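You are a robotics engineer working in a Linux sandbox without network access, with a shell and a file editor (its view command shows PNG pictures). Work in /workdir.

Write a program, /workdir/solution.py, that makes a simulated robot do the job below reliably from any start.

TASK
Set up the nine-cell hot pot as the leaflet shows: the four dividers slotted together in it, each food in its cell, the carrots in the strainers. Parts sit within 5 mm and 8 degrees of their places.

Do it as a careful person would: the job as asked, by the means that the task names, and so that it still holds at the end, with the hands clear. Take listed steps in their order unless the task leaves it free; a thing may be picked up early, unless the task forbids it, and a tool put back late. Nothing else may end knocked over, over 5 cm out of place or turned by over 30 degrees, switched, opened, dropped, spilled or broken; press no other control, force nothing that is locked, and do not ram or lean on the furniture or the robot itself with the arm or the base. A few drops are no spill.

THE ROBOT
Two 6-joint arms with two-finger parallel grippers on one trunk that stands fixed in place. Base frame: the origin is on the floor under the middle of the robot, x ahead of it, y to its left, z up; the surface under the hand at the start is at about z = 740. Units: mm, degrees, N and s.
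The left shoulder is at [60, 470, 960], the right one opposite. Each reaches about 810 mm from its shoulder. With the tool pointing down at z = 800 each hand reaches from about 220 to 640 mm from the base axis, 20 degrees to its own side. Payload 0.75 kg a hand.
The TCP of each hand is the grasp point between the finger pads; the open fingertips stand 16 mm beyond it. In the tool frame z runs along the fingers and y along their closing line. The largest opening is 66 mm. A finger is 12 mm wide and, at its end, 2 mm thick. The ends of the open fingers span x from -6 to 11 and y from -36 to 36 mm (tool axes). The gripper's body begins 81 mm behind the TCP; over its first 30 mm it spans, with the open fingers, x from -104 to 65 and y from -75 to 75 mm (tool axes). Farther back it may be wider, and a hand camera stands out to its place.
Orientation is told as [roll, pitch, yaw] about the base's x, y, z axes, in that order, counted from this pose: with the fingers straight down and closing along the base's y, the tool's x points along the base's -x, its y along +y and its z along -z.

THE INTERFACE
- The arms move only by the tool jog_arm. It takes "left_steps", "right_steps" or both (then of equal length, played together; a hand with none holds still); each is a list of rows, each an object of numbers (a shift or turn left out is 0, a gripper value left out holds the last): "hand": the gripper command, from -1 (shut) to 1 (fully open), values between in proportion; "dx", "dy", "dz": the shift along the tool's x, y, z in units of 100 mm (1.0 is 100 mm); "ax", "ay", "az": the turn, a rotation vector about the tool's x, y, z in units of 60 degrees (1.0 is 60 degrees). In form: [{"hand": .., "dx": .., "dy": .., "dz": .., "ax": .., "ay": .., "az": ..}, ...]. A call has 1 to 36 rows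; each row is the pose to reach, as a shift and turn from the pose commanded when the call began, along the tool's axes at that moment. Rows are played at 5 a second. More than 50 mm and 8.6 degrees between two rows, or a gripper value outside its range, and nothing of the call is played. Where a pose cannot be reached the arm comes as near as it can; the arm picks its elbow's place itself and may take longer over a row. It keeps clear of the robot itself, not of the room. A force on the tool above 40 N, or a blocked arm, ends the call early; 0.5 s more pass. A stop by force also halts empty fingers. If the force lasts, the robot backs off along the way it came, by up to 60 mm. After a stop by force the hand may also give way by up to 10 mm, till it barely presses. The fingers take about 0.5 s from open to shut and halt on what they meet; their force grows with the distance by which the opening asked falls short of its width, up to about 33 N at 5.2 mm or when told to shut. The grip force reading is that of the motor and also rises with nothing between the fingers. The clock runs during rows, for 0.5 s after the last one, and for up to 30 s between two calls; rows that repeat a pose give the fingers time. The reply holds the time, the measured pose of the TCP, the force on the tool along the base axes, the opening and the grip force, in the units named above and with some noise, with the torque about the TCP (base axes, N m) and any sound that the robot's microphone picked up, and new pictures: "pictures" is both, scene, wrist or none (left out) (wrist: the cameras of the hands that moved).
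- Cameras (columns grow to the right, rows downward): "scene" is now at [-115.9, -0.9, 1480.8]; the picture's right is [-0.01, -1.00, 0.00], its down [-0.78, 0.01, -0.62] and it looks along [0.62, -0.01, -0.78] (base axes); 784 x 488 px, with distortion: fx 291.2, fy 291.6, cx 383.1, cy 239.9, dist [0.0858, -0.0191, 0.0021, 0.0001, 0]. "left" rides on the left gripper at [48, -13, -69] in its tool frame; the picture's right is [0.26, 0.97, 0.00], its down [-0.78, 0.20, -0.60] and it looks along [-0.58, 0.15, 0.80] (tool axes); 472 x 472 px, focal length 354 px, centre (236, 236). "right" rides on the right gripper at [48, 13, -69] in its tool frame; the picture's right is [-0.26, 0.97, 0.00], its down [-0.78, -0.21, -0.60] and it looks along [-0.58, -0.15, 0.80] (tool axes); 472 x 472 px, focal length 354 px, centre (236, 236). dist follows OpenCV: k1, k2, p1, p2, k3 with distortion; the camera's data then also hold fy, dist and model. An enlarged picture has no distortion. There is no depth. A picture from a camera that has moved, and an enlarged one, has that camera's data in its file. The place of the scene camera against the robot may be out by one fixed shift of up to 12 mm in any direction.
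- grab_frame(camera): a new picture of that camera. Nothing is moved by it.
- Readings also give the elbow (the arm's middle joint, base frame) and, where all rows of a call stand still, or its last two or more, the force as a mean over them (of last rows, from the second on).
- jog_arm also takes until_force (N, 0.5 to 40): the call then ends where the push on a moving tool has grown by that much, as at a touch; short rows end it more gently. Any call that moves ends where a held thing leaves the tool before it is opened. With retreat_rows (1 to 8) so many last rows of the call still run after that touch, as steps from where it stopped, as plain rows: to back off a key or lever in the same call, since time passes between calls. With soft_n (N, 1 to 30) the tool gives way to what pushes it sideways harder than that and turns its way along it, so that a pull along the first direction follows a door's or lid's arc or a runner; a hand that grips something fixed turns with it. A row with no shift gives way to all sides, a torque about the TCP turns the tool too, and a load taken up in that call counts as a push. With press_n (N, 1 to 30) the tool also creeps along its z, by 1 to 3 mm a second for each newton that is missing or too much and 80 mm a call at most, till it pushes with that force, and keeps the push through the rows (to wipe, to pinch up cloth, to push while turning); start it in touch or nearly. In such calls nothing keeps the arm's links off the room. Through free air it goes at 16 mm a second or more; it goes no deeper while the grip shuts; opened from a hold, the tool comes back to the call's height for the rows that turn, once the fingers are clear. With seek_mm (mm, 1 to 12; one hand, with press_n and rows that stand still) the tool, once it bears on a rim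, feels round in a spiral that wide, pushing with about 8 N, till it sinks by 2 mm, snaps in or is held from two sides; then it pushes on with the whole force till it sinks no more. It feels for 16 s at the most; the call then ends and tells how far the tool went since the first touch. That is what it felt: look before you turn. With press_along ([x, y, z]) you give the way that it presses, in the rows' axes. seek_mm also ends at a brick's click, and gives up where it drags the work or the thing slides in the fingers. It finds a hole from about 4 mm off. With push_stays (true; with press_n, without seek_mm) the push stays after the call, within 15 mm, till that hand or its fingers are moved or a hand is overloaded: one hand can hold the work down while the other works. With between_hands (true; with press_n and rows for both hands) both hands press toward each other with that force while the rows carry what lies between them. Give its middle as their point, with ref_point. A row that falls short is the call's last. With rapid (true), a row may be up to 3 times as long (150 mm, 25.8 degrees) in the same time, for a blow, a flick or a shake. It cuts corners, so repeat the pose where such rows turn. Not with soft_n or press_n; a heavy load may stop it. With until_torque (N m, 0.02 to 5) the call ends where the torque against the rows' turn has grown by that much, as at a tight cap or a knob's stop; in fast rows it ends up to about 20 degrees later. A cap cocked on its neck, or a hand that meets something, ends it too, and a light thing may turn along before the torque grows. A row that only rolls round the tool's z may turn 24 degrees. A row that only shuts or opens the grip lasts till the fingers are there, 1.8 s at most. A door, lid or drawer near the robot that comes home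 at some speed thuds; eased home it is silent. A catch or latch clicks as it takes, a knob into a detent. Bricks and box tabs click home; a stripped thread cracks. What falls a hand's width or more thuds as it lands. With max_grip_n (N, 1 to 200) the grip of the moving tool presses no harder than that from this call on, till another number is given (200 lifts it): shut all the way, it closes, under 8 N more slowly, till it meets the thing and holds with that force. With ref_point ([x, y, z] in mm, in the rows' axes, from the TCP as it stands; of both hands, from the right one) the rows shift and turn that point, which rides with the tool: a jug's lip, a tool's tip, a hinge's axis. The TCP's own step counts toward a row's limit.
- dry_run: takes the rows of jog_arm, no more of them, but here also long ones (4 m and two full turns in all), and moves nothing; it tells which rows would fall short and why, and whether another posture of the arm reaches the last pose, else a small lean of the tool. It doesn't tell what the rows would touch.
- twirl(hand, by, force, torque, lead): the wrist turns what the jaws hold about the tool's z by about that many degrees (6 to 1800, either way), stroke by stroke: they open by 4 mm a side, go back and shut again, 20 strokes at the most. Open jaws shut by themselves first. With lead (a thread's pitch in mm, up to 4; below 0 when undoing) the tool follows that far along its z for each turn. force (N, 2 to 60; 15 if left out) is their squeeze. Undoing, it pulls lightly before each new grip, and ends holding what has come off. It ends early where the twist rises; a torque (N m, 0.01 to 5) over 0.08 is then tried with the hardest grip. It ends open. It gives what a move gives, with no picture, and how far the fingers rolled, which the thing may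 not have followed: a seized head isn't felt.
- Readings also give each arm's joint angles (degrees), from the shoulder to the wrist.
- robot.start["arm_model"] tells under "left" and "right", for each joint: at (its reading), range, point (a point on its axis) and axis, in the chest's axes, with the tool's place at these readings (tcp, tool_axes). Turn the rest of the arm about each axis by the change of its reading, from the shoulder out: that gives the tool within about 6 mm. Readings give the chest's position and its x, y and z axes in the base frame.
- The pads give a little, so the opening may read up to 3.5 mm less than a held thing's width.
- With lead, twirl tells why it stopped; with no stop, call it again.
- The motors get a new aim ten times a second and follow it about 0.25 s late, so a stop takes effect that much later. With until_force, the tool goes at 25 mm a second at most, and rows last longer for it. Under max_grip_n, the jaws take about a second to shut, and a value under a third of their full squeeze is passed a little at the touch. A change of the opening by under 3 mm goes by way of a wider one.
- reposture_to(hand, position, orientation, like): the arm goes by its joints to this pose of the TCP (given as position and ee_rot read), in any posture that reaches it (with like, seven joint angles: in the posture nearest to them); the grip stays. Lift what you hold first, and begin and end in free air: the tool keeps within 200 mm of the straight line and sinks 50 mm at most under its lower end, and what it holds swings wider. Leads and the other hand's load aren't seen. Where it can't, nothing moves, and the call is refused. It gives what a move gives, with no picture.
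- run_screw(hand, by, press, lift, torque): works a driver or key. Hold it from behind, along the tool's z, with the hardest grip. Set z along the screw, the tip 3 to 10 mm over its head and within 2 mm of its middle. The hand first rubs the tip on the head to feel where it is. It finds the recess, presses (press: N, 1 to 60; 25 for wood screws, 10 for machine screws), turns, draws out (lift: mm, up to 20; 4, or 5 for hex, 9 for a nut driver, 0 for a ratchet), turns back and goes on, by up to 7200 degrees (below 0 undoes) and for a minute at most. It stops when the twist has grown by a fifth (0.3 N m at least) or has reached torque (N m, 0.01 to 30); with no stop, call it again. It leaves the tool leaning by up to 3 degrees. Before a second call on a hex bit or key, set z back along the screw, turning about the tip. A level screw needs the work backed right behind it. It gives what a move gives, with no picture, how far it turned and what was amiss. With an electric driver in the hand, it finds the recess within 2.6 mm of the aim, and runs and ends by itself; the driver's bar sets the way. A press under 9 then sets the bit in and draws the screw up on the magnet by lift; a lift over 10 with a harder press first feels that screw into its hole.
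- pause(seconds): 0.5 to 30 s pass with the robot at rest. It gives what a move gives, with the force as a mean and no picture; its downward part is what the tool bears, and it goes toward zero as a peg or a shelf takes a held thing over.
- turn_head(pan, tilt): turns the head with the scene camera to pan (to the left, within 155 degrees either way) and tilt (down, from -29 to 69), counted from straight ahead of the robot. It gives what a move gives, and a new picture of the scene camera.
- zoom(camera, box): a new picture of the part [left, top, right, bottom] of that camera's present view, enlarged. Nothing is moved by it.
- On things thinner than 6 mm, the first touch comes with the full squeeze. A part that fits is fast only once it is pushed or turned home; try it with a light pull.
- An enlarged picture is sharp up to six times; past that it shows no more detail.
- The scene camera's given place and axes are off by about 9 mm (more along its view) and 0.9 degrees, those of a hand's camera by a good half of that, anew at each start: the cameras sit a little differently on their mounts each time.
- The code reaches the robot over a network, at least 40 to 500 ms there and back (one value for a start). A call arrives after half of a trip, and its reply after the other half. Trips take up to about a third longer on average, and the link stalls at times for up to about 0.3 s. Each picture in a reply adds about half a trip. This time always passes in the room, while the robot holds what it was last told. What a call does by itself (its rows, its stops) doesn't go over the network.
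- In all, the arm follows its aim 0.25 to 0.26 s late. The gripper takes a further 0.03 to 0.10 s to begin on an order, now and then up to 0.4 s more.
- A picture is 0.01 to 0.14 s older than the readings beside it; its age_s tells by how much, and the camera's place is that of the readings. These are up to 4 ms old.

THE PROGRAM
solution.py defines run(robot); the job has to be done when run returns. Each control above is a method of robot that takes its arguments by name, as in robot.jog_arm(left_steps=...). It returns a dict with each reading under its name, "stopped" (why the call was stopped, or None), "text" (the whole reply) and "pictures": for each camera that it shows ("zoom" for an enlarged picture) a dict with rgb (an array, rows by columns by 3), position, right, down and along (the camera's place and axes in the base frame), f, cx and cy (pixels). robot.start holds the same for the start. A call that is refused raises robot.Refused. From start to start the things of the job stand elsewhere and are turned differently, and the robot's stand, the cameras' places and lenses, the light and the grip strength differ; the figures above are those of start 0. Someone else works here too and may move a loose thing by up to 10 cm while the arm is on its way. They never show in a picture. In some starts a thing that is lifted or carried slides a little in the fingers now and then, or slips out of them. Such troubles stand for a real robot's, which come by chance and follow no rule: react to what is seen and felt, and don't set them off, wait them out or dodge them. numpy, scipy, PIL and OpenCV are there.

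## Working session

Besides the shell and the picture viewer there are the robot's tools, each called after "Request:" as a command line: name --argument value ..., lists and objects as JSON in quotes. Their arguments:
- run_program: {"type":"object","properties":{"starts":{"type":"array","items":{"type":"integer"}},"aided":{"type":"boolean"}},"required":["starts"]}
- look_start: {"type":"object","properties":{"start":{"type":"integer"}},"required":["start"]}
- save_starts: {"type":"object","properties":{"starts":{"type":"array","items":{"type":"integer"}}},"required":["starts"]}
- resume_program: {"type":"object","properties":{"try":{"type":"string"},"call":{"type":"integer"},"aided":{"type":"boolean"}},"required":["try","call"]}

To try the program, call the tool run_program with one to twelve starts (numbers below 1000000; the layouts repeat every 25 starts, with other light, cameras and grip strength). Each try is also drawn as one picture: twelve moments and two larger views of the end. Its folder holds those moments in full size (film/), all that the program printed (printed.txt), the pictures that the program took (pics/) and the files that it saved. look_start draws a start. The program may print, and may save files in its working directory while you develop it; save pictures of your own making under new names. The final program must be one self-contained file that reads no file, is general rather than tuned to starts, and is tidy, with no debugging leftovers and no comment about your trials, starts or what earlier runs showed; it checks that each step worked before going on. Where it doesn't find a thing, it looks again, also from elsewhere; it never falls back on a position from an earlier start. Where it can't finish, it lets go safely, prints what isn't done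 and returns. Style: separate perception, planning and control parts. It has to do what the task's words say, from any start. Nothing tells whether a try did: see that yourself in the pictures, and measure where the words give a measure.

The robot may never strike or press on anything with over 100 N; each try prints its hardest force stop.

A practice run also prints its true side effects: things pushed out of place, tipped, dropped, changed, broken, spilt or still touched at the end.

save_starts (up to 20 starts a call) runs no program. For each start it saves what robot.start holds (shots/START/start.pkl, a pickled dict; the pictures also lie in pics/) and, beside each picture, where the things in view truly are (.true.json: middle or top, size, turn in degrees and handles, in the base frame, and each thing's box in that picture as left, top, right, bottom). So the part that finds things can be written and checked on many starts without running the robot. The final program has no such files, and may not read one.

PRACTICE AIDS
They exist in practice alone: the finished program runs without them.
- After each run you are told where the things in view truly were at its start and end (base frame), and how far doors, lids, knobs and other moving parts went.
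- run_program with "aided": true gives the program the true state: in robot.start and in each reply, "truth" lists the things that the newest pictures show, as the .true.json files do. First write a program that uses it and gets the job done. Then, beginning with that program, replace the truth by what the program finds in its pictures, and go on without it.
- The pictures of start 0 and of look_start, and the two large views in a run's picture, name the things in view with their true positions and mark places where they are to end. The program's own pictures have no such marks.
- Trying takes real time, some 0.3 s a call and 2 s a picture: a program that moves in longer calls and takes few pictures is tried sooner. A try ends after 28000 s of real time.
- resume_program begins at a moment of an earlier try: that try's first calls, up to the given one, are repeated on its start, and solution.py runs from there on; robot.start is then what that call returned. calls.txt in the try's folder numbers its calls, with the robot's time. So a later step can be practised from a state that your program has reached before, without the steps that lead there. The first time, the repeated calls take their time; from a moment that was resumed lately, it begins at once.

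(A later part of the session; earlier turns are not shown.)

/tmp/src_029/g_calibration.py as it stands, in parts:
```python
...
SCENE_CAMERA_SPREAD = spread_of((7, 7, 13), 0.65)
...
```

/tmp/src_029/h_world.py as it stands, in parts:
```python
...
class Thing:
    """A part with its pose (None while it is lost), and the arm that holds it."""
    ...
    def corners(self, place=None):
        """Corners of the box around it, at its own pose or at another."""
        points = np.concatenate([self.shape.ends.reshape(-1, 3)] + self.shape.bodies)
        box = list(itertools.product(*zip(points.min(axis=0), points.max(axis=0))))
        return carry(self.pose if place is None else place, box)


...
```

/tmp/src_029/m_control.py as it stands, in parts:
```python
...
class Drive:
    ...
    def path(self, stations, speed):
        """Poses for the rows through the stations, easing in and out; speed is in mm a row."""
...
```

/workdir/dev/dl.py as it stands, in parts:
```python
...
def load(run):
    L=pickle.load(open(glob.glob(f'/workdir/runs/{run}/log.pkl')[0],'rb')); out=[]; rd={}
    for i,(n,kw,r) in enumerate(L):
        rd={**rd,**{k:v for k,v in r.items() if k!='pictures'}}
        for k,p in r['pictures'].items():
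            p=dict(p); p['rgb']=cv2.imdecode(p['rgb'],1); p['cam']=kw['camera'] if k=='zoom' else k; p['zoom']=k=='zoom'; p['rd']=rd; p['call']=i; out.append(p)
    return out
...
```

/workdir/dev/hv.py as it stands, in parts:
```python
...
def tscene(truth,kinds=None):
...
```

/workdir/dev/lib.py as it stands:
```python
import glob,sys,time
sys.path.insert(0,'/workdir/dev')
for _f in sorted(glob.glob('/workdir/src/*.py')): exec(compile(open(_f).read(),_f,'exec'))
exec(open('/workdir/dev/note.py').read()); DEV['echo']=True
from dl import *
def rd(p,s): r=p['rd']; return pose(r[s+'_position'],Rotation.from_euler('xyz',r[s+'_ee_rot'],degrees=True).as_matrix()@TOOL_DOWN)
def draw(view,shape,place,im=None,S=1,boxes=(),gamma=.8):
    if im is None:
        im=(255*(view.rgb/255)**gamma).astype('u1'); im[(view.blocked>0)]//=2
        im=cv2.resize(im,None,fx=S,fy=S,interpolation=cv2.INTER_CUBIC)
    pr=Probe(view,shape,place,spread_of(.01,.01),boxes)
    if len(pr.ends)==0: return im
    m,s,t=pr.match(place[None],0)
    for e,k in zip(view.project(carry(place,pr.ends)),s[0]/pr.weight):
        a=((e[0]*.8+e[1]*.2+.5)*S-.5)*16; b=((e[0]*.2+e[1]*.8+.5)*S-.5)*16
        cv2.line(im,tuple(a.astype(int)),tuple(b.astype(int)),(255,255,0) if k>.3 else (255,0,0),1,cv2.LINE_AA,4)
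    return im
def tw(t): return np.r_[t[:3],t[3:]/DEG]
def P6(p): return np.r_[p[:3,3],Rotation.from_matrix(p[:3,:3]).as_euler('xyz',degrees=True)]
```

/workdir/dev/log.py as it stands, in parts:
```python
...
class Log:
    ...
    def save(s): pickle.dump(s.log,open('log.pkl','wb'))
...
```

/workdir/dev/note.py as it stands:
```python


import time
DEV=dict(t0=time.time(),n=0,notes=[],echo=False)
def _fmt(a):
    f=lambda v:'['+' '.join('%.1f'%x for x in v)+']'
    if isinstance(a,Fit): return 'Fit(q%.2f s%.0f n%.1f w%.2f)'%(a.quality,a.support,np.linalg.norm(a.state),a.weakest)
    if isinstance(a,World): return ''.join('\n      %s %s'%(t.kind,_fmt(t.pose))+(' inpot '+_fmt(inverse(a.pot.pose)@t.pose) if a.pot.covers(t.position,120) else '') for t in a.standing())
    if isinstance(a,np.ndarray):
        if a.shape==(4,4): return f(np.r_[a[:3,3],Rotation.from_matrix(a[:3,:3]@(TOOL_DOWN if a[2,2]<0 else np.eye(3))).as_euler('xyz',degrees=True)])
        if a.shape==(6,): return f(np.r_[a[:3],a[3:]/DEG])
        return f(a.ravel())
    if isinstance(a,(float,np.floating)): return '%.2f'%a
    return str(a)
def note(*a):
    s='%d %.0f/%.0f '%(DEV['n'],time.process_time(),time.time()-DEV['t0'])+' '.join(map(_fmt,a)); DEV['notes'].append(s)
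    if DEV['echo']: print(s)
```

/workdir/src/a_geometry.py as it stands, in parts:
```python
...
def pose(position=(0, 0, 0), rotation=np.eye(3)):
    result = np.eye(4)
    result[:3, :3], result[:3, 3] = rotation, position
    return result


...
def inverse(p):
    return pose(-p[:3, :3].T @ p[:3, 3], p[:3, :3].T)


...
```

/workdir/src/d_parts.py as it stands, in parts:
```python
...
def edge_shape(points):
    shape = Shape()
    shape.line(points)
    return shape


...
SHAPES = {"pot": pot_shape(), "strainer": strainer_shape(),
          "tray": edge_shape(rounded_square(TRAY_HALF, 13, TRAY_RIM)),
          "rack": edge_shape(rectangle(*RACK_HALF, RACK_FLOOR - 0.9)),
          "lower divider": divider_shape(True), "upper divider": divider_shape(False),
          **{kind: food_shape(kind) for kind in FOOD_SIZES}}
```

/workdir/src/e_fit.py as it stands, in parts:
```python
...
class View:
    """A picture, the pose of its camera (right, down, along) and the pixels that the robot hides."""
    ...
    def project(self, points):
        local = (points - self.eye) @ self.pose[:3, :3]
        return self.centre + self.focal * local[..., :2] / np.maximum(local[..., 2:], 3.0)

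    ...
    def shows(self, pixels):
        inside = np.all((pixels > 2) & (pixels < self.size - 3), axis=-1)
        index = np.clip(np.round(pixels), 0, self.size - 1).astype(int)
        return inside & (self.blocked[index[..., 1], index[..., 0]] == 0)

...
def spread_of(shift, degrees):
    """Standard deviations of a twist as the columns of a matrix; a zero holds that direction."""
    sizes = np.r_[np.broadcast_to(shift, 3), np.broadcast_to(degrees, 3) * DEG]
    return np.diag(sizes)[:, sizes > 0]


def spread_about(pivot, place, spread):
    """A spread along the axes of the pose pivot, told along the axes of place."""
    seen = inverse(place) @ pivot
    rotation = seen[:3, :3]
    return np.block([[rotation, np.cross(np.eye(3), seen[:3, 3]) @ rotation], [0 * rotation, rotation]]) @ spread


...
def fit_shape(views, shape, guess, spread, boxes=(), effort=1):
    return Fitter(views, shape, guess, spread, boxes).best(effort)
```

```bash
cd /workdir; ls runs/031_start62 runs/031_start62/pics | head -30; tail -45 runs/031_start64/calls.txt | cut -c1-260; head -20 runs/031_start64/printed.txt; cat dev/replay.py dev/rp.py dev/ev.py
```

```text
runs/031_start62:
calls.txt
film
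film.png
pics
printed.txt
solution.py

runs/031_start62/pics:
000_left.json
000_left.png
000_right.json
000_right.png
000_scene.json
000_scene.png
005_left.json
005_left.png
007_right.json
007_right.png
008_scene.json
008_scene.png
009_zoom.json
009_zoom.png
010_zoom.json
010_zoom.png
011_zoom.json
011_zoom.png
013_zoom.json
013_zoom.png
014_zoom.json
32 86.8 s zoom
33 87.3 s grab_frame
34 90.7 s jog_arm
35 95.7 s jog_arm
36 95.9 s zoom
37 96.4 s grab_frame
38 99.8 s jog_arm
39 101.3 s jog_arm
40 108.5 s jog_arm
41 109.7 s jog_arm
42 111.1 s jog_arm
43 114.0 s jog_arm
44 118.6 s jog_arm
45 121.5 s jog_arm
46 126.1 s jog_arm
47 126.4 s zoom
48 127.0 s zoom
49 127.8 s zoom
50 129.0 s zoom
51 135.0 s jog_arm
52 135.3 s grab_frame
53 138.6 s jog_arm
54 138.8 s grab_frame
55 142.1 s jog_arm
56 142.3 s grab_frame
57 147.5 s jog_arm
58 152.1 s jog_arm
59 152.3 s grab_frame
60 155.6 s jog_arm
61 155.8 s grab_frame
62 159.1 s jog_arm
63 159.3 s grab_frame
64 164.8 s jog_arm
65 169.6 s jog_arm
66 169.8 s grab_frame
67 173.2 s jog_arm
68 175.2 s jog_arm
69 177.8 s jog_arm
70 183.6 s jog_arm
71 183.8 s zoom
72 184.4 s grab_frame
73 187.2 s jog_arm
74 190.2 s jog_arm
75 193.3 s jog_arm
76 204.2 s jog_arm
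Looking again, as the lower divider does not go down.
Looking again, as jog_arm was refused: row 1 steps farther than a row can; nothing moved.
Looking again, as jog_arm was refused: row 1 steps farther than a row can; nothing moved.
Looking again, as jog_arm was refused: row 1 steps farther than a row can; nothing moved.
Looking again, as jog_arm was refused: row 1 steps farther than a row can; nothing moved.
Looking again, as jog_arm was refused: row 1 steps farther than a row can; nothing moved.
Looking again, as jog_arm was refused: row 1 steps farther than a row can; nothing moved.
Looking again, as jog_arm was refused: row 1 steps farther than a row can; nothing moved.
Looking again, as jog_arm was refused: row 1 steps farther than a row can; nothing moved.
Looking again, as jog_arm was refused: row 1 steps farther than a row can; nothing moved.
Looking again, as jog_arm was refused: row 1 steps farther than a row can; nothing moved.
Looking again, as jog_arm was refused: row 1 steps farther than a row can; nothing moved.
Looking again, as jog_arm was refused: row 1 steps farther than a row can; nothing moved.
Looking again, as jog_arm was refused: row 1 steps farther than a row can; nothing moved.
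Looking again, as jog_arm was refused: row 1 steps farther than a row can; nothing moved.
Looking again, as jog_arm was refused: row 1 steps farther than a row can; nothing moved.
Looking again, as jog_arm was refused: row 1 steps farther than a row can; nothing moved.
Looking again, as jog_arm was refused: row 1 steps farther than a row can; nothing moved.
Looking again, as jog_arm was refused: row 1 steps farther than a row can; nothing moved.
Looking again, as jog_arm was refused: row 1 steps farther than a row can; nothing moved.
"""replay.py RUN [first last]: replays a try's log; draws the fits made at these calls."""
from hv import *
class End(Exception): pass
class Replay:
    Refused=KeyError
    def __init__(s,run):
        s.L=pickle.load(open(f'/workdir/runs/{run}/log.pkl','rb')); s.i=0; s.start=s.get(0); s.last=s.start
    def get(s,i):
        r=dict(s.L[i][2]); r['pictures']={k:dict(p,rgb=cv2.imdecode(p['rgb'],1)) for k,p in r['pictures'].items()}; DEV['n']=i; return r
    def __getattr__(s,n):
        def f(**kw):
            if s.i+1>=len(s.L): raise End
            if n=='jog_arm' and s.L[s.i+1][0]!=n: print('   (extra jog)'); return s.last
            acc={}
            while True:
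                s.i+=1
                if s.i>=len(s.L) or s.i>DEV.get('last',1e9): raise End
                r=s.get(s.i); acc.update(r)
                if s.L[s.i][0]=='jog_arm': s.last=r
                if s.L[s.i][0]==n: return acc
                print('   (skipped',s.i,s.L[s.i][0],')')
        return f
if __name__=='__main__':
    run=sys.argv[1]; want=list(map(int,sys.argv[2:])); ims=[]; lab=[]; _fs=fit_shape; import lib
    def fs(views,shape,guess,spread,boxes=(),effort=1):
        f=_fs(views,shape,guess,spread,boxes,effort)
        if DEV['n'] in want and len(views)==1:
            for v in views: ims.append(draw(v,shape,f.pose,boxes=boxes,S=1.5,gamma=.7)); lab.append('%d %s'%(DEV['n'],lib._fmt(f)))
        return f
    lib.fit_shape=fs; DEV['last']=max(want or [1e9]); DEV['echo']=not want
    try: lib.run(Replay(run))
    except (End,Trouble) as e: print('end',e)
    if ims: mont(ims,cols=min(len(ims),2),labels=lab)
"""rp.py RUN last: echo the notes of a replay up to a call"""
from replay import *
import lib
DEV['last']=int(sys.argv[2])
try: lib.run(Replay(sys.argv[1]))
except (End,Trouble) as e: print('end',e)
"""ev.py RUN a b: calls a..b with text and truth changes"""
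import pickle,sys,numpy as np
run=sys.argv[1]; a,b=map(int,sys.argv[2:4])
L=pickle.load(open(f'../runs/{run}/log.pkl','rb')); N={}
for l in open(f'../runs/{run}/notes.txt'):
    if l[0]!=' ': N.setdefault(int(l.split()[0]),[]).append(' '.join(l.split()[2:]))
seen=[]
for i,(n,kw,r) in enumerate(L[:b+1]):
    if i>=a:
        print(i,n,{k:(len(v) if 'steps' in k else v) for k,v in kw.items()},'t',r.get('t'),[(r.get(s+'_gripper_width'),r.get(s+'_grasp_force'),r.get(s+'_wrist_force')) for s in('left','right') if s+'_steps' in kw],r['stopped'] or '',[l for l in r['text'].split('\n') if 'sound' in l or 'heard' in l or 'thud' in l] or '')
        for l in N.get(i,[])[:int(sys.argv[4]) if len(sys.argv)>4 else 4]: print('      #',l[:170])
    for t in r.get('truth') or []:
        if not any(t['name']==u['name'] and np.linalg.norm(np.subtract(t['centre'],u['centre']))<2.5 and abs(t['tilt']-u['tilt'])<3 for u in seen):
            seen.append(t)
            if i>=a: print('      TRUE',t['name'],t['centre'],t['yaw'],t['tilt'])
```

View /workdir/runs/031_start62/film.png

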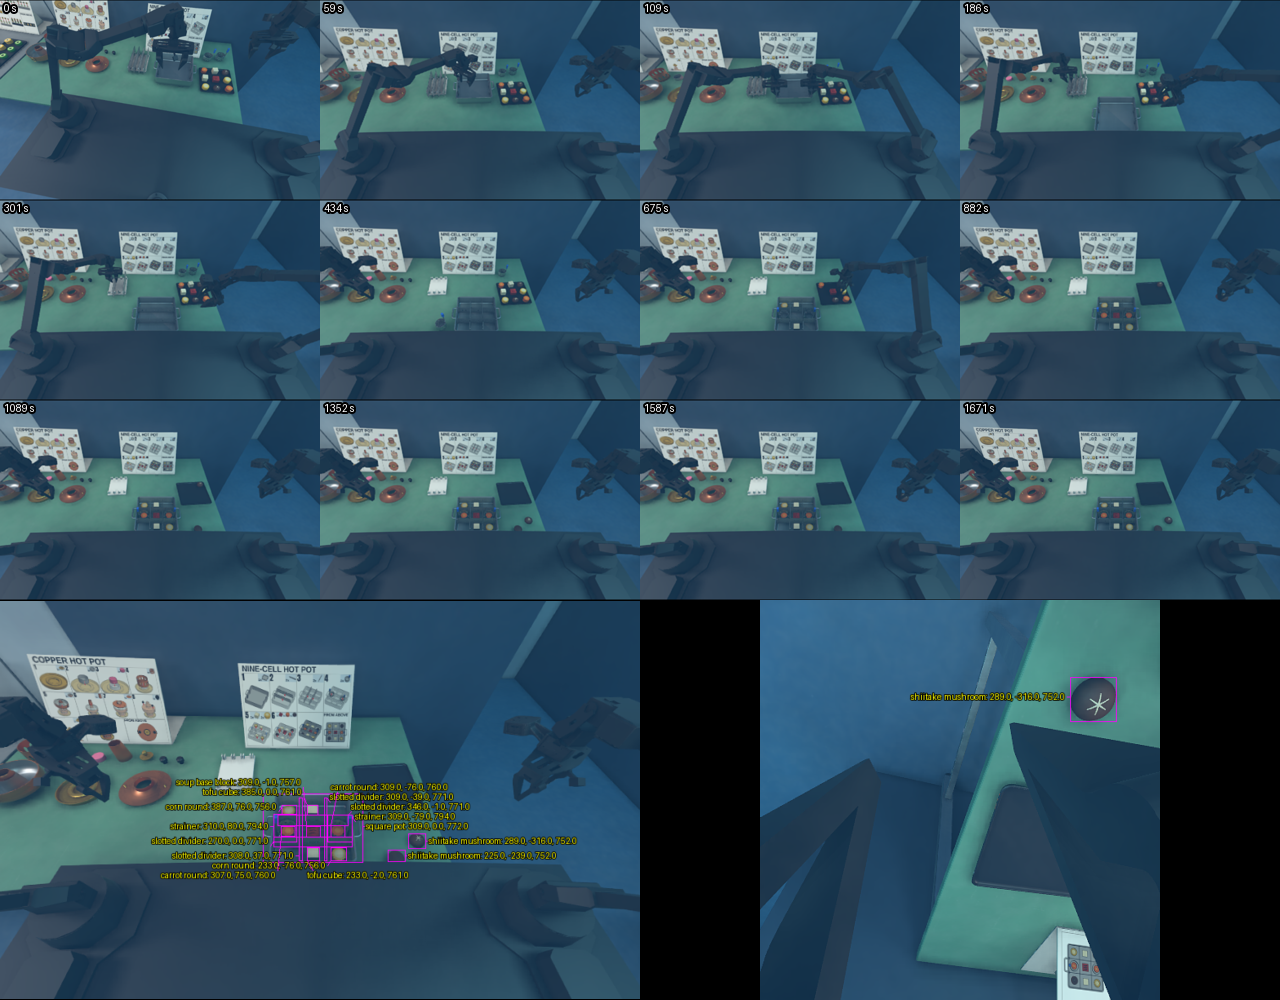

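```bash
cd /workdir/dev && cat mont.py hv.py dl.py; ls ../runs/031_start62/pics | grep zoom.png | tr '\n' ' '; echo; ls ../runs/031_start65/pics | grep zoom.png | tr '\n' ' '; cat ../runs/031_start62/pics/011_zoom.json
```

```text
import sys
from PIL import Image, ImageDraw
out=sys.argv[1]; cols=int(sys.argv[2]); sc=float(sys.argv[3]); fs=sys.argv[4:]
import os
if os.path.exists(out): os.remove(out)
ims=[Image.open(f).convert('RGB') for f in fs]
ims=[i.resize((int(i.width*sc),int(i.height*sc)),Image.LANCZOS) for i in ims]
w=max(i.width for i in ims); h=max(i.height for i in ims)
W=Image.new('RGB',(w*cols,h*((len(ims)+cols-1)//cols)))
for k,i in enumerate(ims):
    ImageDraw.Draw(i).text((3,3),'/'.join(fs[k].split('/')[-3::2]),fill=(255,255,0))
    W.paste(i,(w*(k%cols),h*(k//cols)))
W.save(out)
from gen import *
FG,MOUNTS=pickle.load(open('/workdir/dev/mounts.pkl','rb'))
def fingers(o):
    return [np.array([(x,sy*(o/2+y),16-h) for h in(0,20,40,55) for x in(-1.7-.35*h,8.1+.21*h) for y in(.1*h,2+.44*h)]) for sy in(-1,1)]
def hview(p,run):
    v=View(p)
    if p['cam']!='scene':
        M,Mt=MOUNTS[run,p['cam']]; v.tool=v.told@inverse(M); v.pose=v.tool@Mt
        for f in fingers(p['rd'][p['cam']+'_gripper_width']): v.block(carry(v.tool,f),4)
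    return v
def hspread(v,g,a,b):
    # spread of twist in object frame g caused by tool error
    T=inverse(g)@(v.tool if hasattr(v,'tool') else v.pose); R=T[:3,:3]; p=T[:3,3]; K=np.cross(np.eye(3),p)
    return np.block([[R,K@R],[np.zeros((3,3)),R]])@spread_of(a,b)
KIND={'square pot':'pot','strainer':'strainer','tofu cube':'tofu','soup base block':'soup','corn round':'corn','carrot round':'carrot','shiitake mushroom':'mushroom'}
def tscene(truth,kinds=None):
    L=[]
    for t in truth:
        if t['name']=='slotted divider': k='lower divider' if t['tilt']<90 else 'upper divider'; p=flat_pose(*t['centre'],t['yaw']*DEG)
        elif t['name'] in KIND:
            k=KIND[t['name']]; p=flat_pose(*t['centre'][:2],min(t['foot_top_z'][0],743.5),(t['yaw']+90*(k=='pot'))*DEG)
            if k=='strainer': p=p@pose((-2.5,0,0))
        else: continue
        if kinds is None or k in kinds: L.append((k,p))
    return L
import pickle,sys,glob,os,numpy as np,cv2
np.set_printoptions(precision=2,suppress=True,linewidth=190)
def load(run):
    L=pickle.load(open(glob.glob(f'/workdir/runs/{run}/log.pkl')[0],'rb')); out=[]; rd={}
    for i,(n,kw,r) in enumerate(L):
        rd={**rd,**{k:v for k,v in r.items() if k!='pictures'}}
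        for k,p in r['pictures'].items():
            p=dict(p); p['rgb']=cv2.imdecode(p['rgb'],1); p['cam']=kw['camera'] if k=='zoom' else k; p['zoom']=k=='zoom'; p['rd']=rd; p['call']=i; out.append(p)
    return out
def mont(ims,path='/workdir/pics/a.png',cols=3,sc=1,labels=None):
    ims=[cv2.resize(i,None,fx=sc,fy=sc,interpolation=cv2.INTER_AREA if sc<1 else cv2.INTER_CUBIC) for i in ims]
    w=max(i.shape[1] for i in ims); h=max(i.shape[0] for i in ims); W=np.zeros((h*((len(ims)+cols-1)//cols),w*cols,3),np.uint8)
    for k,i in enumerate(ims):
        i=np.ascontiguousarray(i)
        if labels is not None: cv2.putText(i,str(labels[k]),(3,13),0,.45,(255,255,0),1)
        W[h*(k//cols):h*(k//cols)+i.shape[0],w*(k%cols):w*(k%cols)+i.shape[1]]=i
    cv2.imwrite(path,W[...,::-1])
009_zoom.png 010_zoom.png 011_zoom.png 013_zoom.png 014_zoom.png 016_zoom.png 017_zoom.png 042_zoom.png 048_zoom.png 063_zoom.png 064_zoom.png 065_zoom.png 066_zoom.png 093_zoom.png 112_zoom.png 134_zoom.png 135_zoom.png 136_zoom.png 137_zoom.png 138_zoom.png 147_zoom.png 148_zoom.png 166_zoom.png 167_zoom.png 207_zoom.png 227_zoom.png 248_zoom.png 268_zoom.png 286_zoom.png 305_zoom.png 321_zoom.png 339_zoom.png 367_zoom.png 381_zoom.png 384_zoom.png 385_zoom.png 386_zoom.png 388_zoom.png 390_zoom.png 391_zoom.png 392_zoom.png 394_zoom.png 396_zoom.png 397_zoom.png 398_zoom.png 406_zoom.png 407_zoom.png 408_zoom.png 409_zoom.png 417_zoom.png 418_zoom.png 419_zoom.png 420_zoom.png 421_zoom.png 422_zoom.png 430_zoom.png 432_zoom.png 433_zoom.png 434_zoom.png 436_zoom.png 438_zoom.png 439_zoom.png 440_zoom.png 442_zoom.png 445_zoom.png 446_zoom.png 447_zoom.png 453_zoom.png 454_zoom.png 455_zoom.png 456_zoom.png 463_zoom.png 468_zoom.png 469_zoom.png 470_zoom.png 471_zoom.png 472_zoom.png 473_zoom.png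 546_zoom.png 549_zoom.png 550_zoom.png 551_zoom.png 552_zoom.png 553_zoom.png 554_zoom.png 556_zoom.png 558_zoom.png 559_zoom.png 560_zoom.png 561_zoom.png 562_zoom.png 563_zoom.png 565_zoom.png 567_zoom.png 568_zoom.png 569_zoom.png 570_zoom.png 571_zoom.png 572_zoom.png 580_zoom.png 581_zoom.png 582_zoom.png 583_zoom.png 584_zoom.png 585_zoom.png 586_zoom.png 593_zoom.png 595_zoom.png 596_zoom.png 597_zoom.png 598_zoom.png 599_zoom.png 600_zoom.png 602_zoom.png 604_zoom.png 605_zoom.png 606_zoom.png 607_zoom.png 608_zoom.png 609_zoom.png 611_zoom.png 614_zoom.png 615_zoom.png 616_zoom.png 617_zoom.png 618_zoom.png 619_zoom.png 625_zoom.png 626_zoom.png 627_zoom.png 628_zoom.png 629_zoom.png 630_zoom.png 631_zoom.png 639_zoom.png 641_zoom.png 642_zoom.png 643_zoom.png 644_zoom.png 645_zoom.png 646_zoom.png 648_zoom.png 651_zoom.png 652_zoom.png 653_zoom.png 654_zoom.png 655_zoom.png 656_zoom.png 658_zoom.png 660_zoom.png 661_zoom.png 662_zoom.png 663_zoom.png 664_zoom.png 665_zoom.png 672_zoom.png 673_zoom.png 674_zoom.png 675_zoom.png 676_zoom.png 677_zoom.png 678_zoom.png 685_zoom.png 688_zoom.png 689_zoom.png 690_zoom.png 691_zoom.png 692_zoom.png 693_zoom.png 695_zoom.png 697_zoom.png 698_zoom.png 699_zoom.png 700_zoom.png 701_zoom.png 702_zoom.png 704_zoom.png 706_zoom.png 707_zoom.png 708_zoom.png 709_zoom.png 711_zoom.png 712_zoom.png 713_zoom.png 714_zoom.png 716_zoom.png 717_zoom.png 718_zoom.png 719_zoom.png 
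016_zoom.png 017_zoom.png 018_zoom.png 019_zoom.png 021_zoom.png 022_zoom.png 024_zoom.png 026_zoom.png 050_zoom.png 056_zoom.png 070_zoom.png 071_zoom.png 072_zoom.png 073_zoom.png 074_zoom.png 100_zoom.png 117_zoom.png 135_zoom.png 136_zoom.png 156_zoom.png 157_zoom.png 191_zoom.png 208_zoom.png 226_zoom.png 242_zoom.png 259_zoom.png 275_zoom.png 291_zoom.png 307_zoom.png 310_zoom.png 313_zoom.png 328_zoom.png 343_zoom.png 345_zoom.png 346_zoom.png 347_zoom.png 348_zoom.png 349_zoom.png 352_zoom.png 354_zoom.png 355_zoom.png 356_zoom.png 358_zoom.png 360_zoom.png 361_zoom.png 362_zoom.png 369_zoom.png 370_zoom.png 371_zoom.png 372_zoom.png 381_zoom.png 382_zoom.png 383_zoom.png 384_zoom.png 385_zoom.png 393_zoom.png 395_zoom.png 396_zoom.png 397_zoom.png 399_zoom.png 401_zoom.png 402_zoom.png 403_zoom.png 405_zoom.png 408_zoom.png 409_zoom.png 410_zoom.png 416_zoom.png 417_zoom.png 418_zoom.png 419_zoom.png 426_zoom.png 429_zoom.png 430_zoom.png 431_zoom.png 433_zoom.png 435_zoom.png 436_zoom.png 437_zoom.png 439_zoom.png 441_zoom.png 442_zoom.png 443_zoom.png 450_zoom.png 451_zoom.png 452_zoom.png 453_zoom.png 460_zoom.png 462_zoom.png 463_zoom.png 464_zoom.png 466_zoom.png 469_zoom.png 470_zoom.png 471_zoom.png 473_zoom.png 477_zoom.png 478_zoom.png 479_zoom.png 480_zoom.png 481_zoom.png 482_zoom.png 483_zoom.png 558_zoom.png 560_zoom.png 561_zoom.png 562_zoom.png 563_zoom.png 564_zoom.png 565_zoom.png 566_zoom.png 568_zoom.png 570_zoom.png 571_zoom.png 572_zoom.png 573_zoom.png 574_zoom.png 575_zoom.png 576_zoom.png 578_zoom.png 580_zoom.png 581_zoom.png 582_zoom.png 583_zoom.png 584_zoom.png 585_zoom.png 586_zoom.png 594_zoom.png 595_zoom.png 596_zoom.png 597_zoom.png 598_zoom.png 599_zoom.png 600_zoom.png 601_zoom.png 608_zoom.png 610_zoom.png 611_zoom.png 612_zoom.png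 613_zoom.png 614_zoom.png 615_zoom.png 616_zoom.png 618_zoom.png 620_zoom.png 621_zoom.png 622_zoom.png 623_zoom.png 624_zoom.png 625_zoom.png 626_zoom.png 629_zoom.png 631_zoom.png 632_zoom.png 633_zoom.png 634_zoom.png 635_zoom.png 636_zoom.png 637_zoom.png 644_zoom.png 645_zoom.png 646_zoom.png 647_zoom.png 648_zoom.png 649_zoom.png 650_zoom.png 651_zoom.png 658_zoom.png 661_zoom.png 662_zoom.png 663_zoom.png 664_zoom.png 665_zoom.png 666_zoom.png 667_zoom.png 669_zoom.png 671_zoom.png 672_zoom.png 673_zoom.png 674_zoom.png 676_zoom.png 677_zoom.png 678_zoom.png 679_zoom.png 681_zoom.png 682_zoom.png 683_zoom.png 684_zoom.png {"position": [-114.1, -0.0, 1483.0], "right": [-0.0002, -1.0, 0.0], "down": [-0.7667, 0.0002, -0.642], "along": [0.642, -0.0001, -0.7667], "f": 1629.3, "cx": 411.8, "cy": 336.3, "age_s": 0.046}
```

```bash
cd /workdir/dev && python mont.py ../pics/a.png 2 0.85 ../runs/031_start62/pics/{065,339,381,407}_zoom.png ../runs/031_start65/pics/{073,343}_zoom.png
```

```text
(no output)
```

View /workdir/pics/a.png

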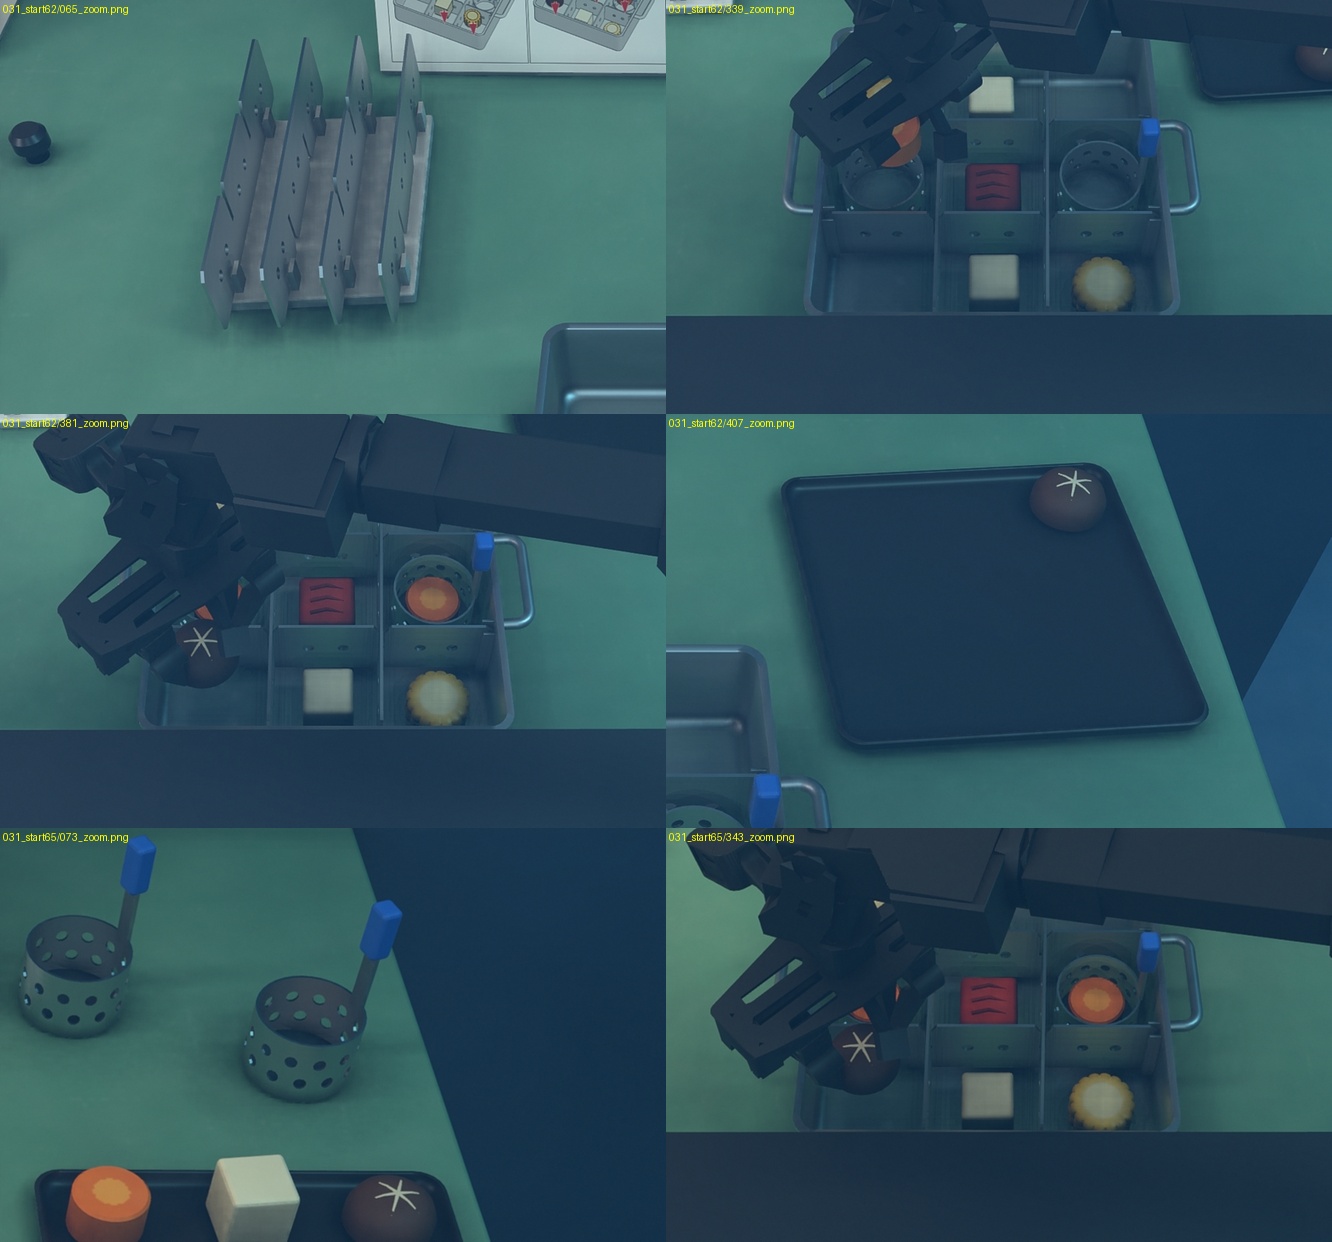

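```bash
cd /workdir/dev && ls ../runs/031_start64/film ../runs/031_start64/pics | tr '\n' ' '; ls ../runs/031_start66/pics | grep png | tr '\n' ' '
```

```text
../runs/031_start64/film: 00_0s.png 01_12s.png 02_26s.png 03_54s.png 04_71s.png 05_87s.png 06_101s.png 07_119s.png 08_135s.png 09_165s.png 10_187s.png 11_205s.png  ../runs/031_start64/pics: 000_left.json 000_left.png 000_right.json 000_right.png 000_scene.json 000_scene.png 005_left.json 005_left.png 007_right.json 007_right.png 008_scene.json 008_scene.png 009_zoom.json 009_zoom.png 010_zoom.json 010_zoom.png 011_zoom.json 011_zoom.png 012_zoom.json 012_zoom.png 014_zoom.json 014_zoom.png 015_zoom.json 015_zoom.png 017_zoom.json 017_zoom.png 020_left.json 020_left.png 023_left.json 023_left.png 025_left.json 025_left.png 028_left.json 028_left.png 032_right.json 032_right.png 035_right.json 035_right.png 037_right.json 037_right.png 041_zoom.json 041_zoom.png 042_left.json 042_left.png 047_zoom.json 047_zoom.png 048_right.json 048_right.png 062_zoom.json 062_zoom.png 063_zoom.json 063_zoom.png 064_zoom.json 064_zoom.png 065_zoom.json 065_zoom.png 068_right.json 068_right.png 070_right.json 070_right.png 072_right.json 072_right.png 077_left.json 077_left.png 079_left.json 079_left.png 081_left.json 081_left.png 085_left.json 085_left.png 091_zoom.json 091_zoom.png 092_right.json 092_right.png 000_left.png 000_right.png 000_scene.png 005_left.png 007_right.png 008_scene.png 009_zoom.png 010_zoom.png 011_zoom.png 013_zoom.png 014_zoom.png 016_zoom.png 017_zoom.png 018_zoom.png 020_zoom.png 023_left.png 026_left.png 028_left.png 031_left.png 035_right.png 038_right.png 040_right.png 044_zoom.png 046_left.png 050_zoom.png 051_right.png 066_zoom.png 067_zoom.png 068_zoom.png 069_zoom.png 071_zoom.png 073_right.png 076_right.png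 078_right.png 082_left.png 085_left.png 087_left.png 091_left.png 097_zoom.png 098_right.png 107_left.png 109_left.png 115_zoom.png 116_right.png 125_left.png 127_left.png 133_zoom.png 134_zoom.png 135_right.png 143_left.png 146_left.png 151_zoom.png 152_zoom.png 153_right.png 161_left.png 165_right.png 171_right.png 177_right.png 179_right.png 185_zoom.png 186_right.png 194_right.png 196_right.png 202_zoom.png 203_right.png 211_right.png 213_right.png 218_zoom.png 219_right.png 227_right.png 229_right.png 236_zoom.png 237_zoom.png 238_zoom.png 239_zoom.png 241_right.png 243_zoom.png 244_zoom.png 245_zoom.png 246_zoom.png 248_right.png 256_zoom.png 257_zoom.png 258_zoom.png 259_zoom.png 260_zoom.png 261_zoom.png 263_right.png 266_right.png 271_zoom.png 272_right.png 279_right.png 282_right.png 288_zoom.png 289_right.png 297_right.png 299_right.png 304_zoom.png 305_right.png 313_right.png 315_right.png 321_zoom.png 322_right.png 324_zoom.png 325_right.png 332_right.png 334_right.png 341_zoom.png 342_right.png 350_right.png 353_right.png 360_right.png 362_right.png 368_zoom.png 369_right.png 376_right.png 378_right.png 383_zoom.png 384_right.png 390_zoom.png 391_zoom.png 392_zoom.png 394_zoom.png 395_right.png 401_zoom.png 402_zoom.png 403_zoom.png 406_zoom.png 407_right.png 409_zoom.png 410_right.png 415_zoom.png 416_zoom.png 417_zoom.png 423_zoom.png 424_zoom.png 425_zoom.png 426_zoom.png 429_right.png 434_zoom.png 435_right.png 443_right.png 445_zoom.png 446_zoom.png 447_zoom.png 448_zoom.png 449_zoom.png 450_zoom.png 452_right.png 454_right.png 457_right.png 459_right.png 461_right.png 464_left.png 466_left.png 469_right.png 471_right.png 473_right.png 475_right.png 478_right.png 481_left.png 483_left.png 486_right.png 488_right.png 490_right.png 492_right.png 494_right.png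 498_left.png 500_left.png 503_right.png 505_zoom.png 506_zoom.png 507_zoom.png 508_zoom.png 509_zoom.png 510_zoom.png 512_right.png 514_zoom.png 515_zoom.png 516_zoom.png 517_zoom.png 518_zoom.png 519_zoom.png 522_right.png 524_zoom.png 525_zoom.png 526_zoom.png 527_zoom.png 528_zoom.png 529_zoom.png 531_right.png 533_zoom.png 534_zoom.png 535_zoom.png 536_zoom.png 537_zoom.png 538_zoom.png 540_right.png 542_zoom.png 543_zoom.png 544_zoom.png 545_zoom.png 546_zoom.png 547_zoom.png 550_right.png 552_zoom.png 553_zoom.png 554_zoom.png 555_zoom.png 556_zoom.png 557_zoom.png 559_zoom.png 560_left.png 563_zoom.png 564_right.png 577_zoom.png 578_zoom.png 579_zoom.png 580_zoom.png 582_zoom.png 
```

```bash
cd /workdir/dev && python - <<'E'
from PIL import Image
im=Image.open('../runs/031_start64/film/11_205s.png'); print(im.size)
w,h=im.size
im.crop((int(w*.35),int(h*.3),int(w*.7),int(h*.72))).resize((784,560),Image.LANCZOS).save('/tmp/e64.png')
E
python mont.py ../pics/a.png 2 0.8 ../runs/031_start64/pics/{091_zoom,092_right}.png /tmp/e64.png ../runs/031_start66/pics/{256_zoom,263_right,272_right}.png
```

```text
(640, 400)
```

View /workdir/pics/a.png

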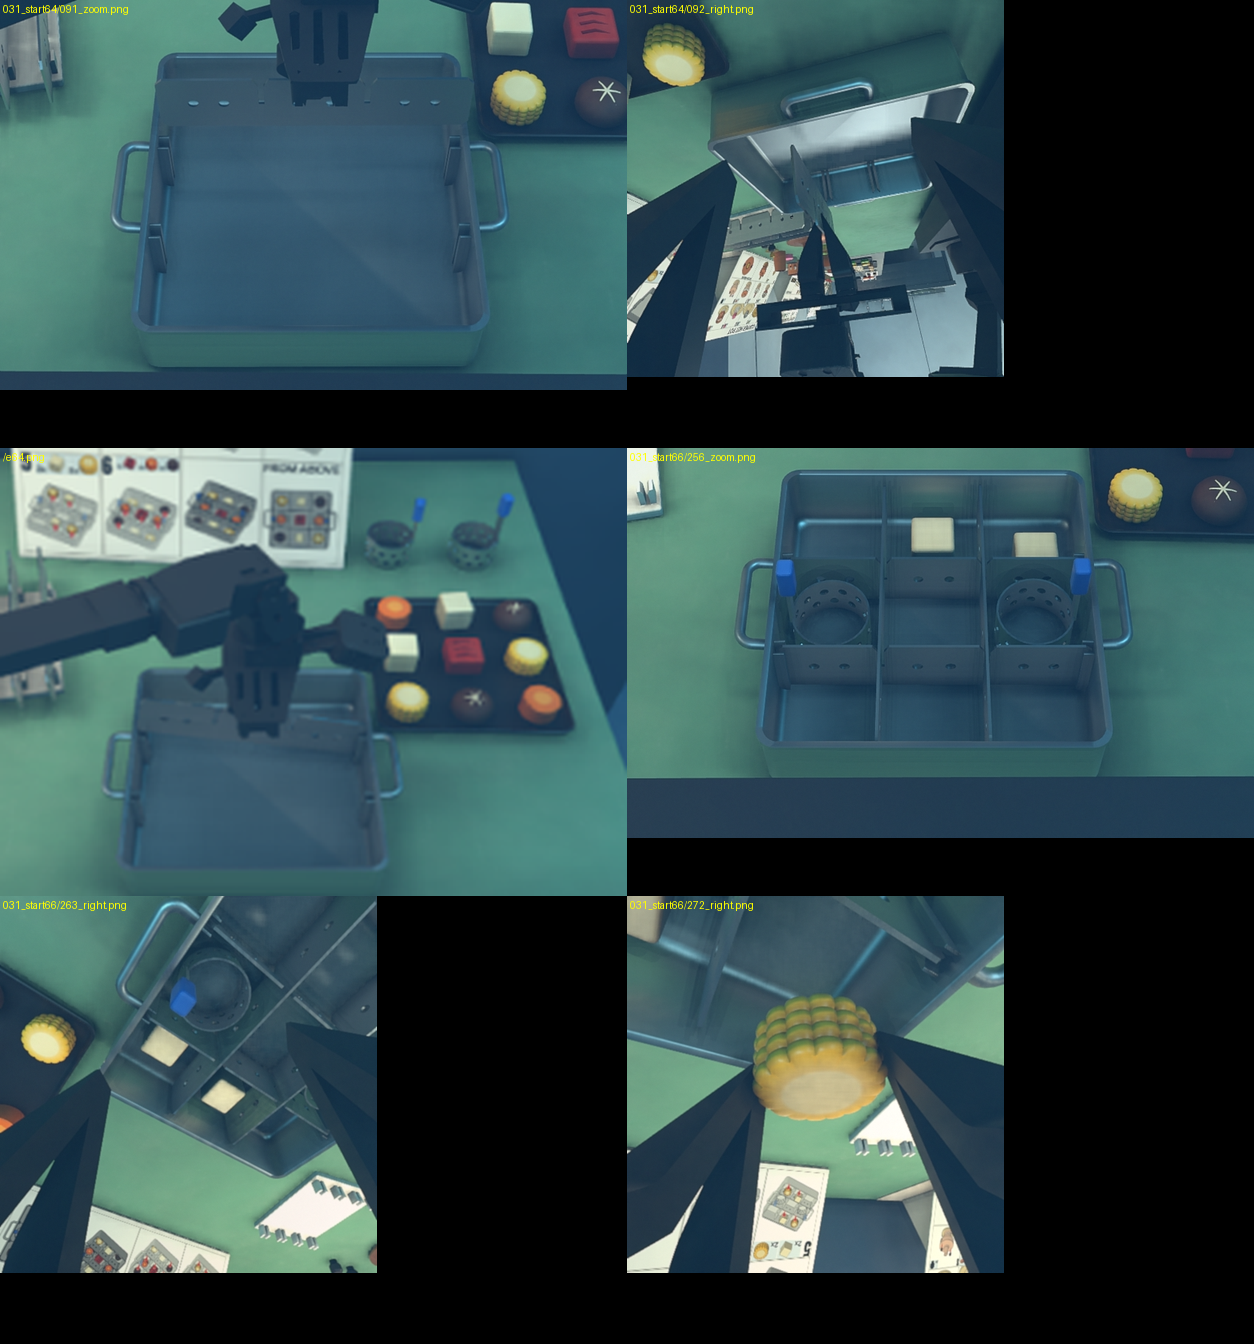

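```bash
cd /workdir/dev && cat > trunk.py <<'E'
from hv import *
import lib
for run in sorted(glob.glob('/workdir/runs/029_*')):
    run=os.path.basename(run); P=[p for p in load(run) if p['zoom'] and p['cam']=='scene']
    out=[]
    for p in P:
        T=tscene(p['rd']['truth'],['pot'])
        if not T or T[0][1][0,3]>400 or p['f']<1200: continue
        v=View(p); g=T[0][1]; g[2,3]=740
        if not v.shows(v.project(Thing('pot').corners(g))).all(): continue
        f=fit_shape([v],SHAPES['pot'],g,spread_about(v.pose,g,SCENE_CAMERA_SPREAD),effort=4)
        f=fit_shape([v],SHAPES['pot'],f.pose,spread_of(3,1),effort=2)
        v.pose=g@inverse(f.pose)@v.pose
        e=fit_shape([v],edge_shape([(0,-250,0),(0,250,0)]),pose((185,0,833)),spread_of((5,0,0),(0,0,1)),effort=2)
        print(run,p['call'],lib._fmt(f),lib._fmt(e),P6(e.pose),'eye',v.eye,'told',v.told[:3,3],'pot',g[:2,3]); break
E
export OMP_NUM_THREADS=1 OPENBLAS_NUM_THREADS=1; python trunk.py
```

```text
029_start47 50 Fit(q0.68 s131 n0.1 w0.63) Fit(q0.86 s22 n1.4 w0.86) [178.09   0.   833.     0.     0.    -0.19] eye [ -98.26   -0.5  1494.31] told [-114.     0.  1483.3] pot [353.  -5.]
029_start48 47 Fit(q0.70 s134 n0.1 w0.60) Fit(q0.86 s21 n1.4 w0.86) [178.1   0.  833.    0.    0.    0.3] eye [-117.43  -11.76 1477.36] told [-114.     0.1 1483.1] pot [325. -15.]
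029_start49 45 Fit(q0.71 s136 n0.1 w0.64) Fit(q0.87 s22 n1.4 w0.87) [177.78   0.   833.     0.     0.    -0.02] eye [-113.88    9.82 1476.97] told [-114.    -0.1 1483.2] pot [330.   1.]
029_start50 45 Fit(q0.77 s148 n0.0 w0.71) Fit(q0.89 s22 n1.4 w0.88) [177.87   0.   833.     0.     0.     0.25] eye [-124.01  -10.53 1483.77] told [-114.1    0.  1483.1] pot [322.  -6.]
029_start51 46 Fit(q0.70 s134 n0.0 w0.64) Fit(q0.82 s21 n1.5 w0.81) [177.97   0.   833.     0.     0.     0.47] eye [-109.22   -4.09 1478.59] told [-114.2    0.  1483. ] pot [334. -10.]
029_start52 45 Fit(q0.77 s147 n0.1 w0.67) Fit(q0.88 s22 n1.4 w0.88) [178.29   0.   833.     0.     0.    -0.21] eye [ -92.52   13.89 1476.4 ] told [-114.2    0.1 1483. ] pot [351.   8.]
029_start53 45 Fit(q0.73 s139 n0.1 w0.65) Fit(q0.75 s20 n1.5 w0.75) [177.79   0.   833.     0.     0.     0.29] eye [-136.     -1.18 1487.54] told [-114.     0.1 1483.2] pot [313.   0.]
029_start54 46 Fit(q0.77 s148 n0.0 w0.70) Fit(q0.83 s20 n1.4 w0.83) [178.28   0.   833.     0.     0.     0.32] eye [ -95.83    1.1  1471.46] told [-114.    -0.1 1483.1] pot [342.   4.]
029_start55 45 Fit(q0.74 s142 n0.1 w0.68) Fit(q0.85 s22 n1.5 w0.84) [177.98   0.   833.     0.     0.     0.49] eye [-128.89  -15.4  1484.16] told [-113.9    0.  1483.3] pot [318. -12.]
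029_start56 46 Fit(q0.70 s134 n0.0 w0.63) Fit(q0.85 s21 n1.5 w0.84) [177.91   0.   833.     0.     0.     0.36] eye [-115.97    9.74 1480.81] told [-114.    -0.1 1483.2] pot [327.   4.]
029_start57 46 Fit(q0.70 s134 n0.0 w0.63) Fit(q0.68 s16 n1.5 w0.68) [177.51   0.   833.     0.     0.     0.31] eye [-102.34   -5.78 1467.86] told [-114.1   -0.  1483.1] pot [336. -11.]
029_start58 53 Fit(q0.75 s145 n0.0 w0.71) Fit(q0.86 s21 n1.4 w0.84) [178.34   0.   833.     0.     0.     0.49] eye [-113.54    5.74 1476.18] told [-114.1   -0.2 1483.1] pot [328.   6.]
```

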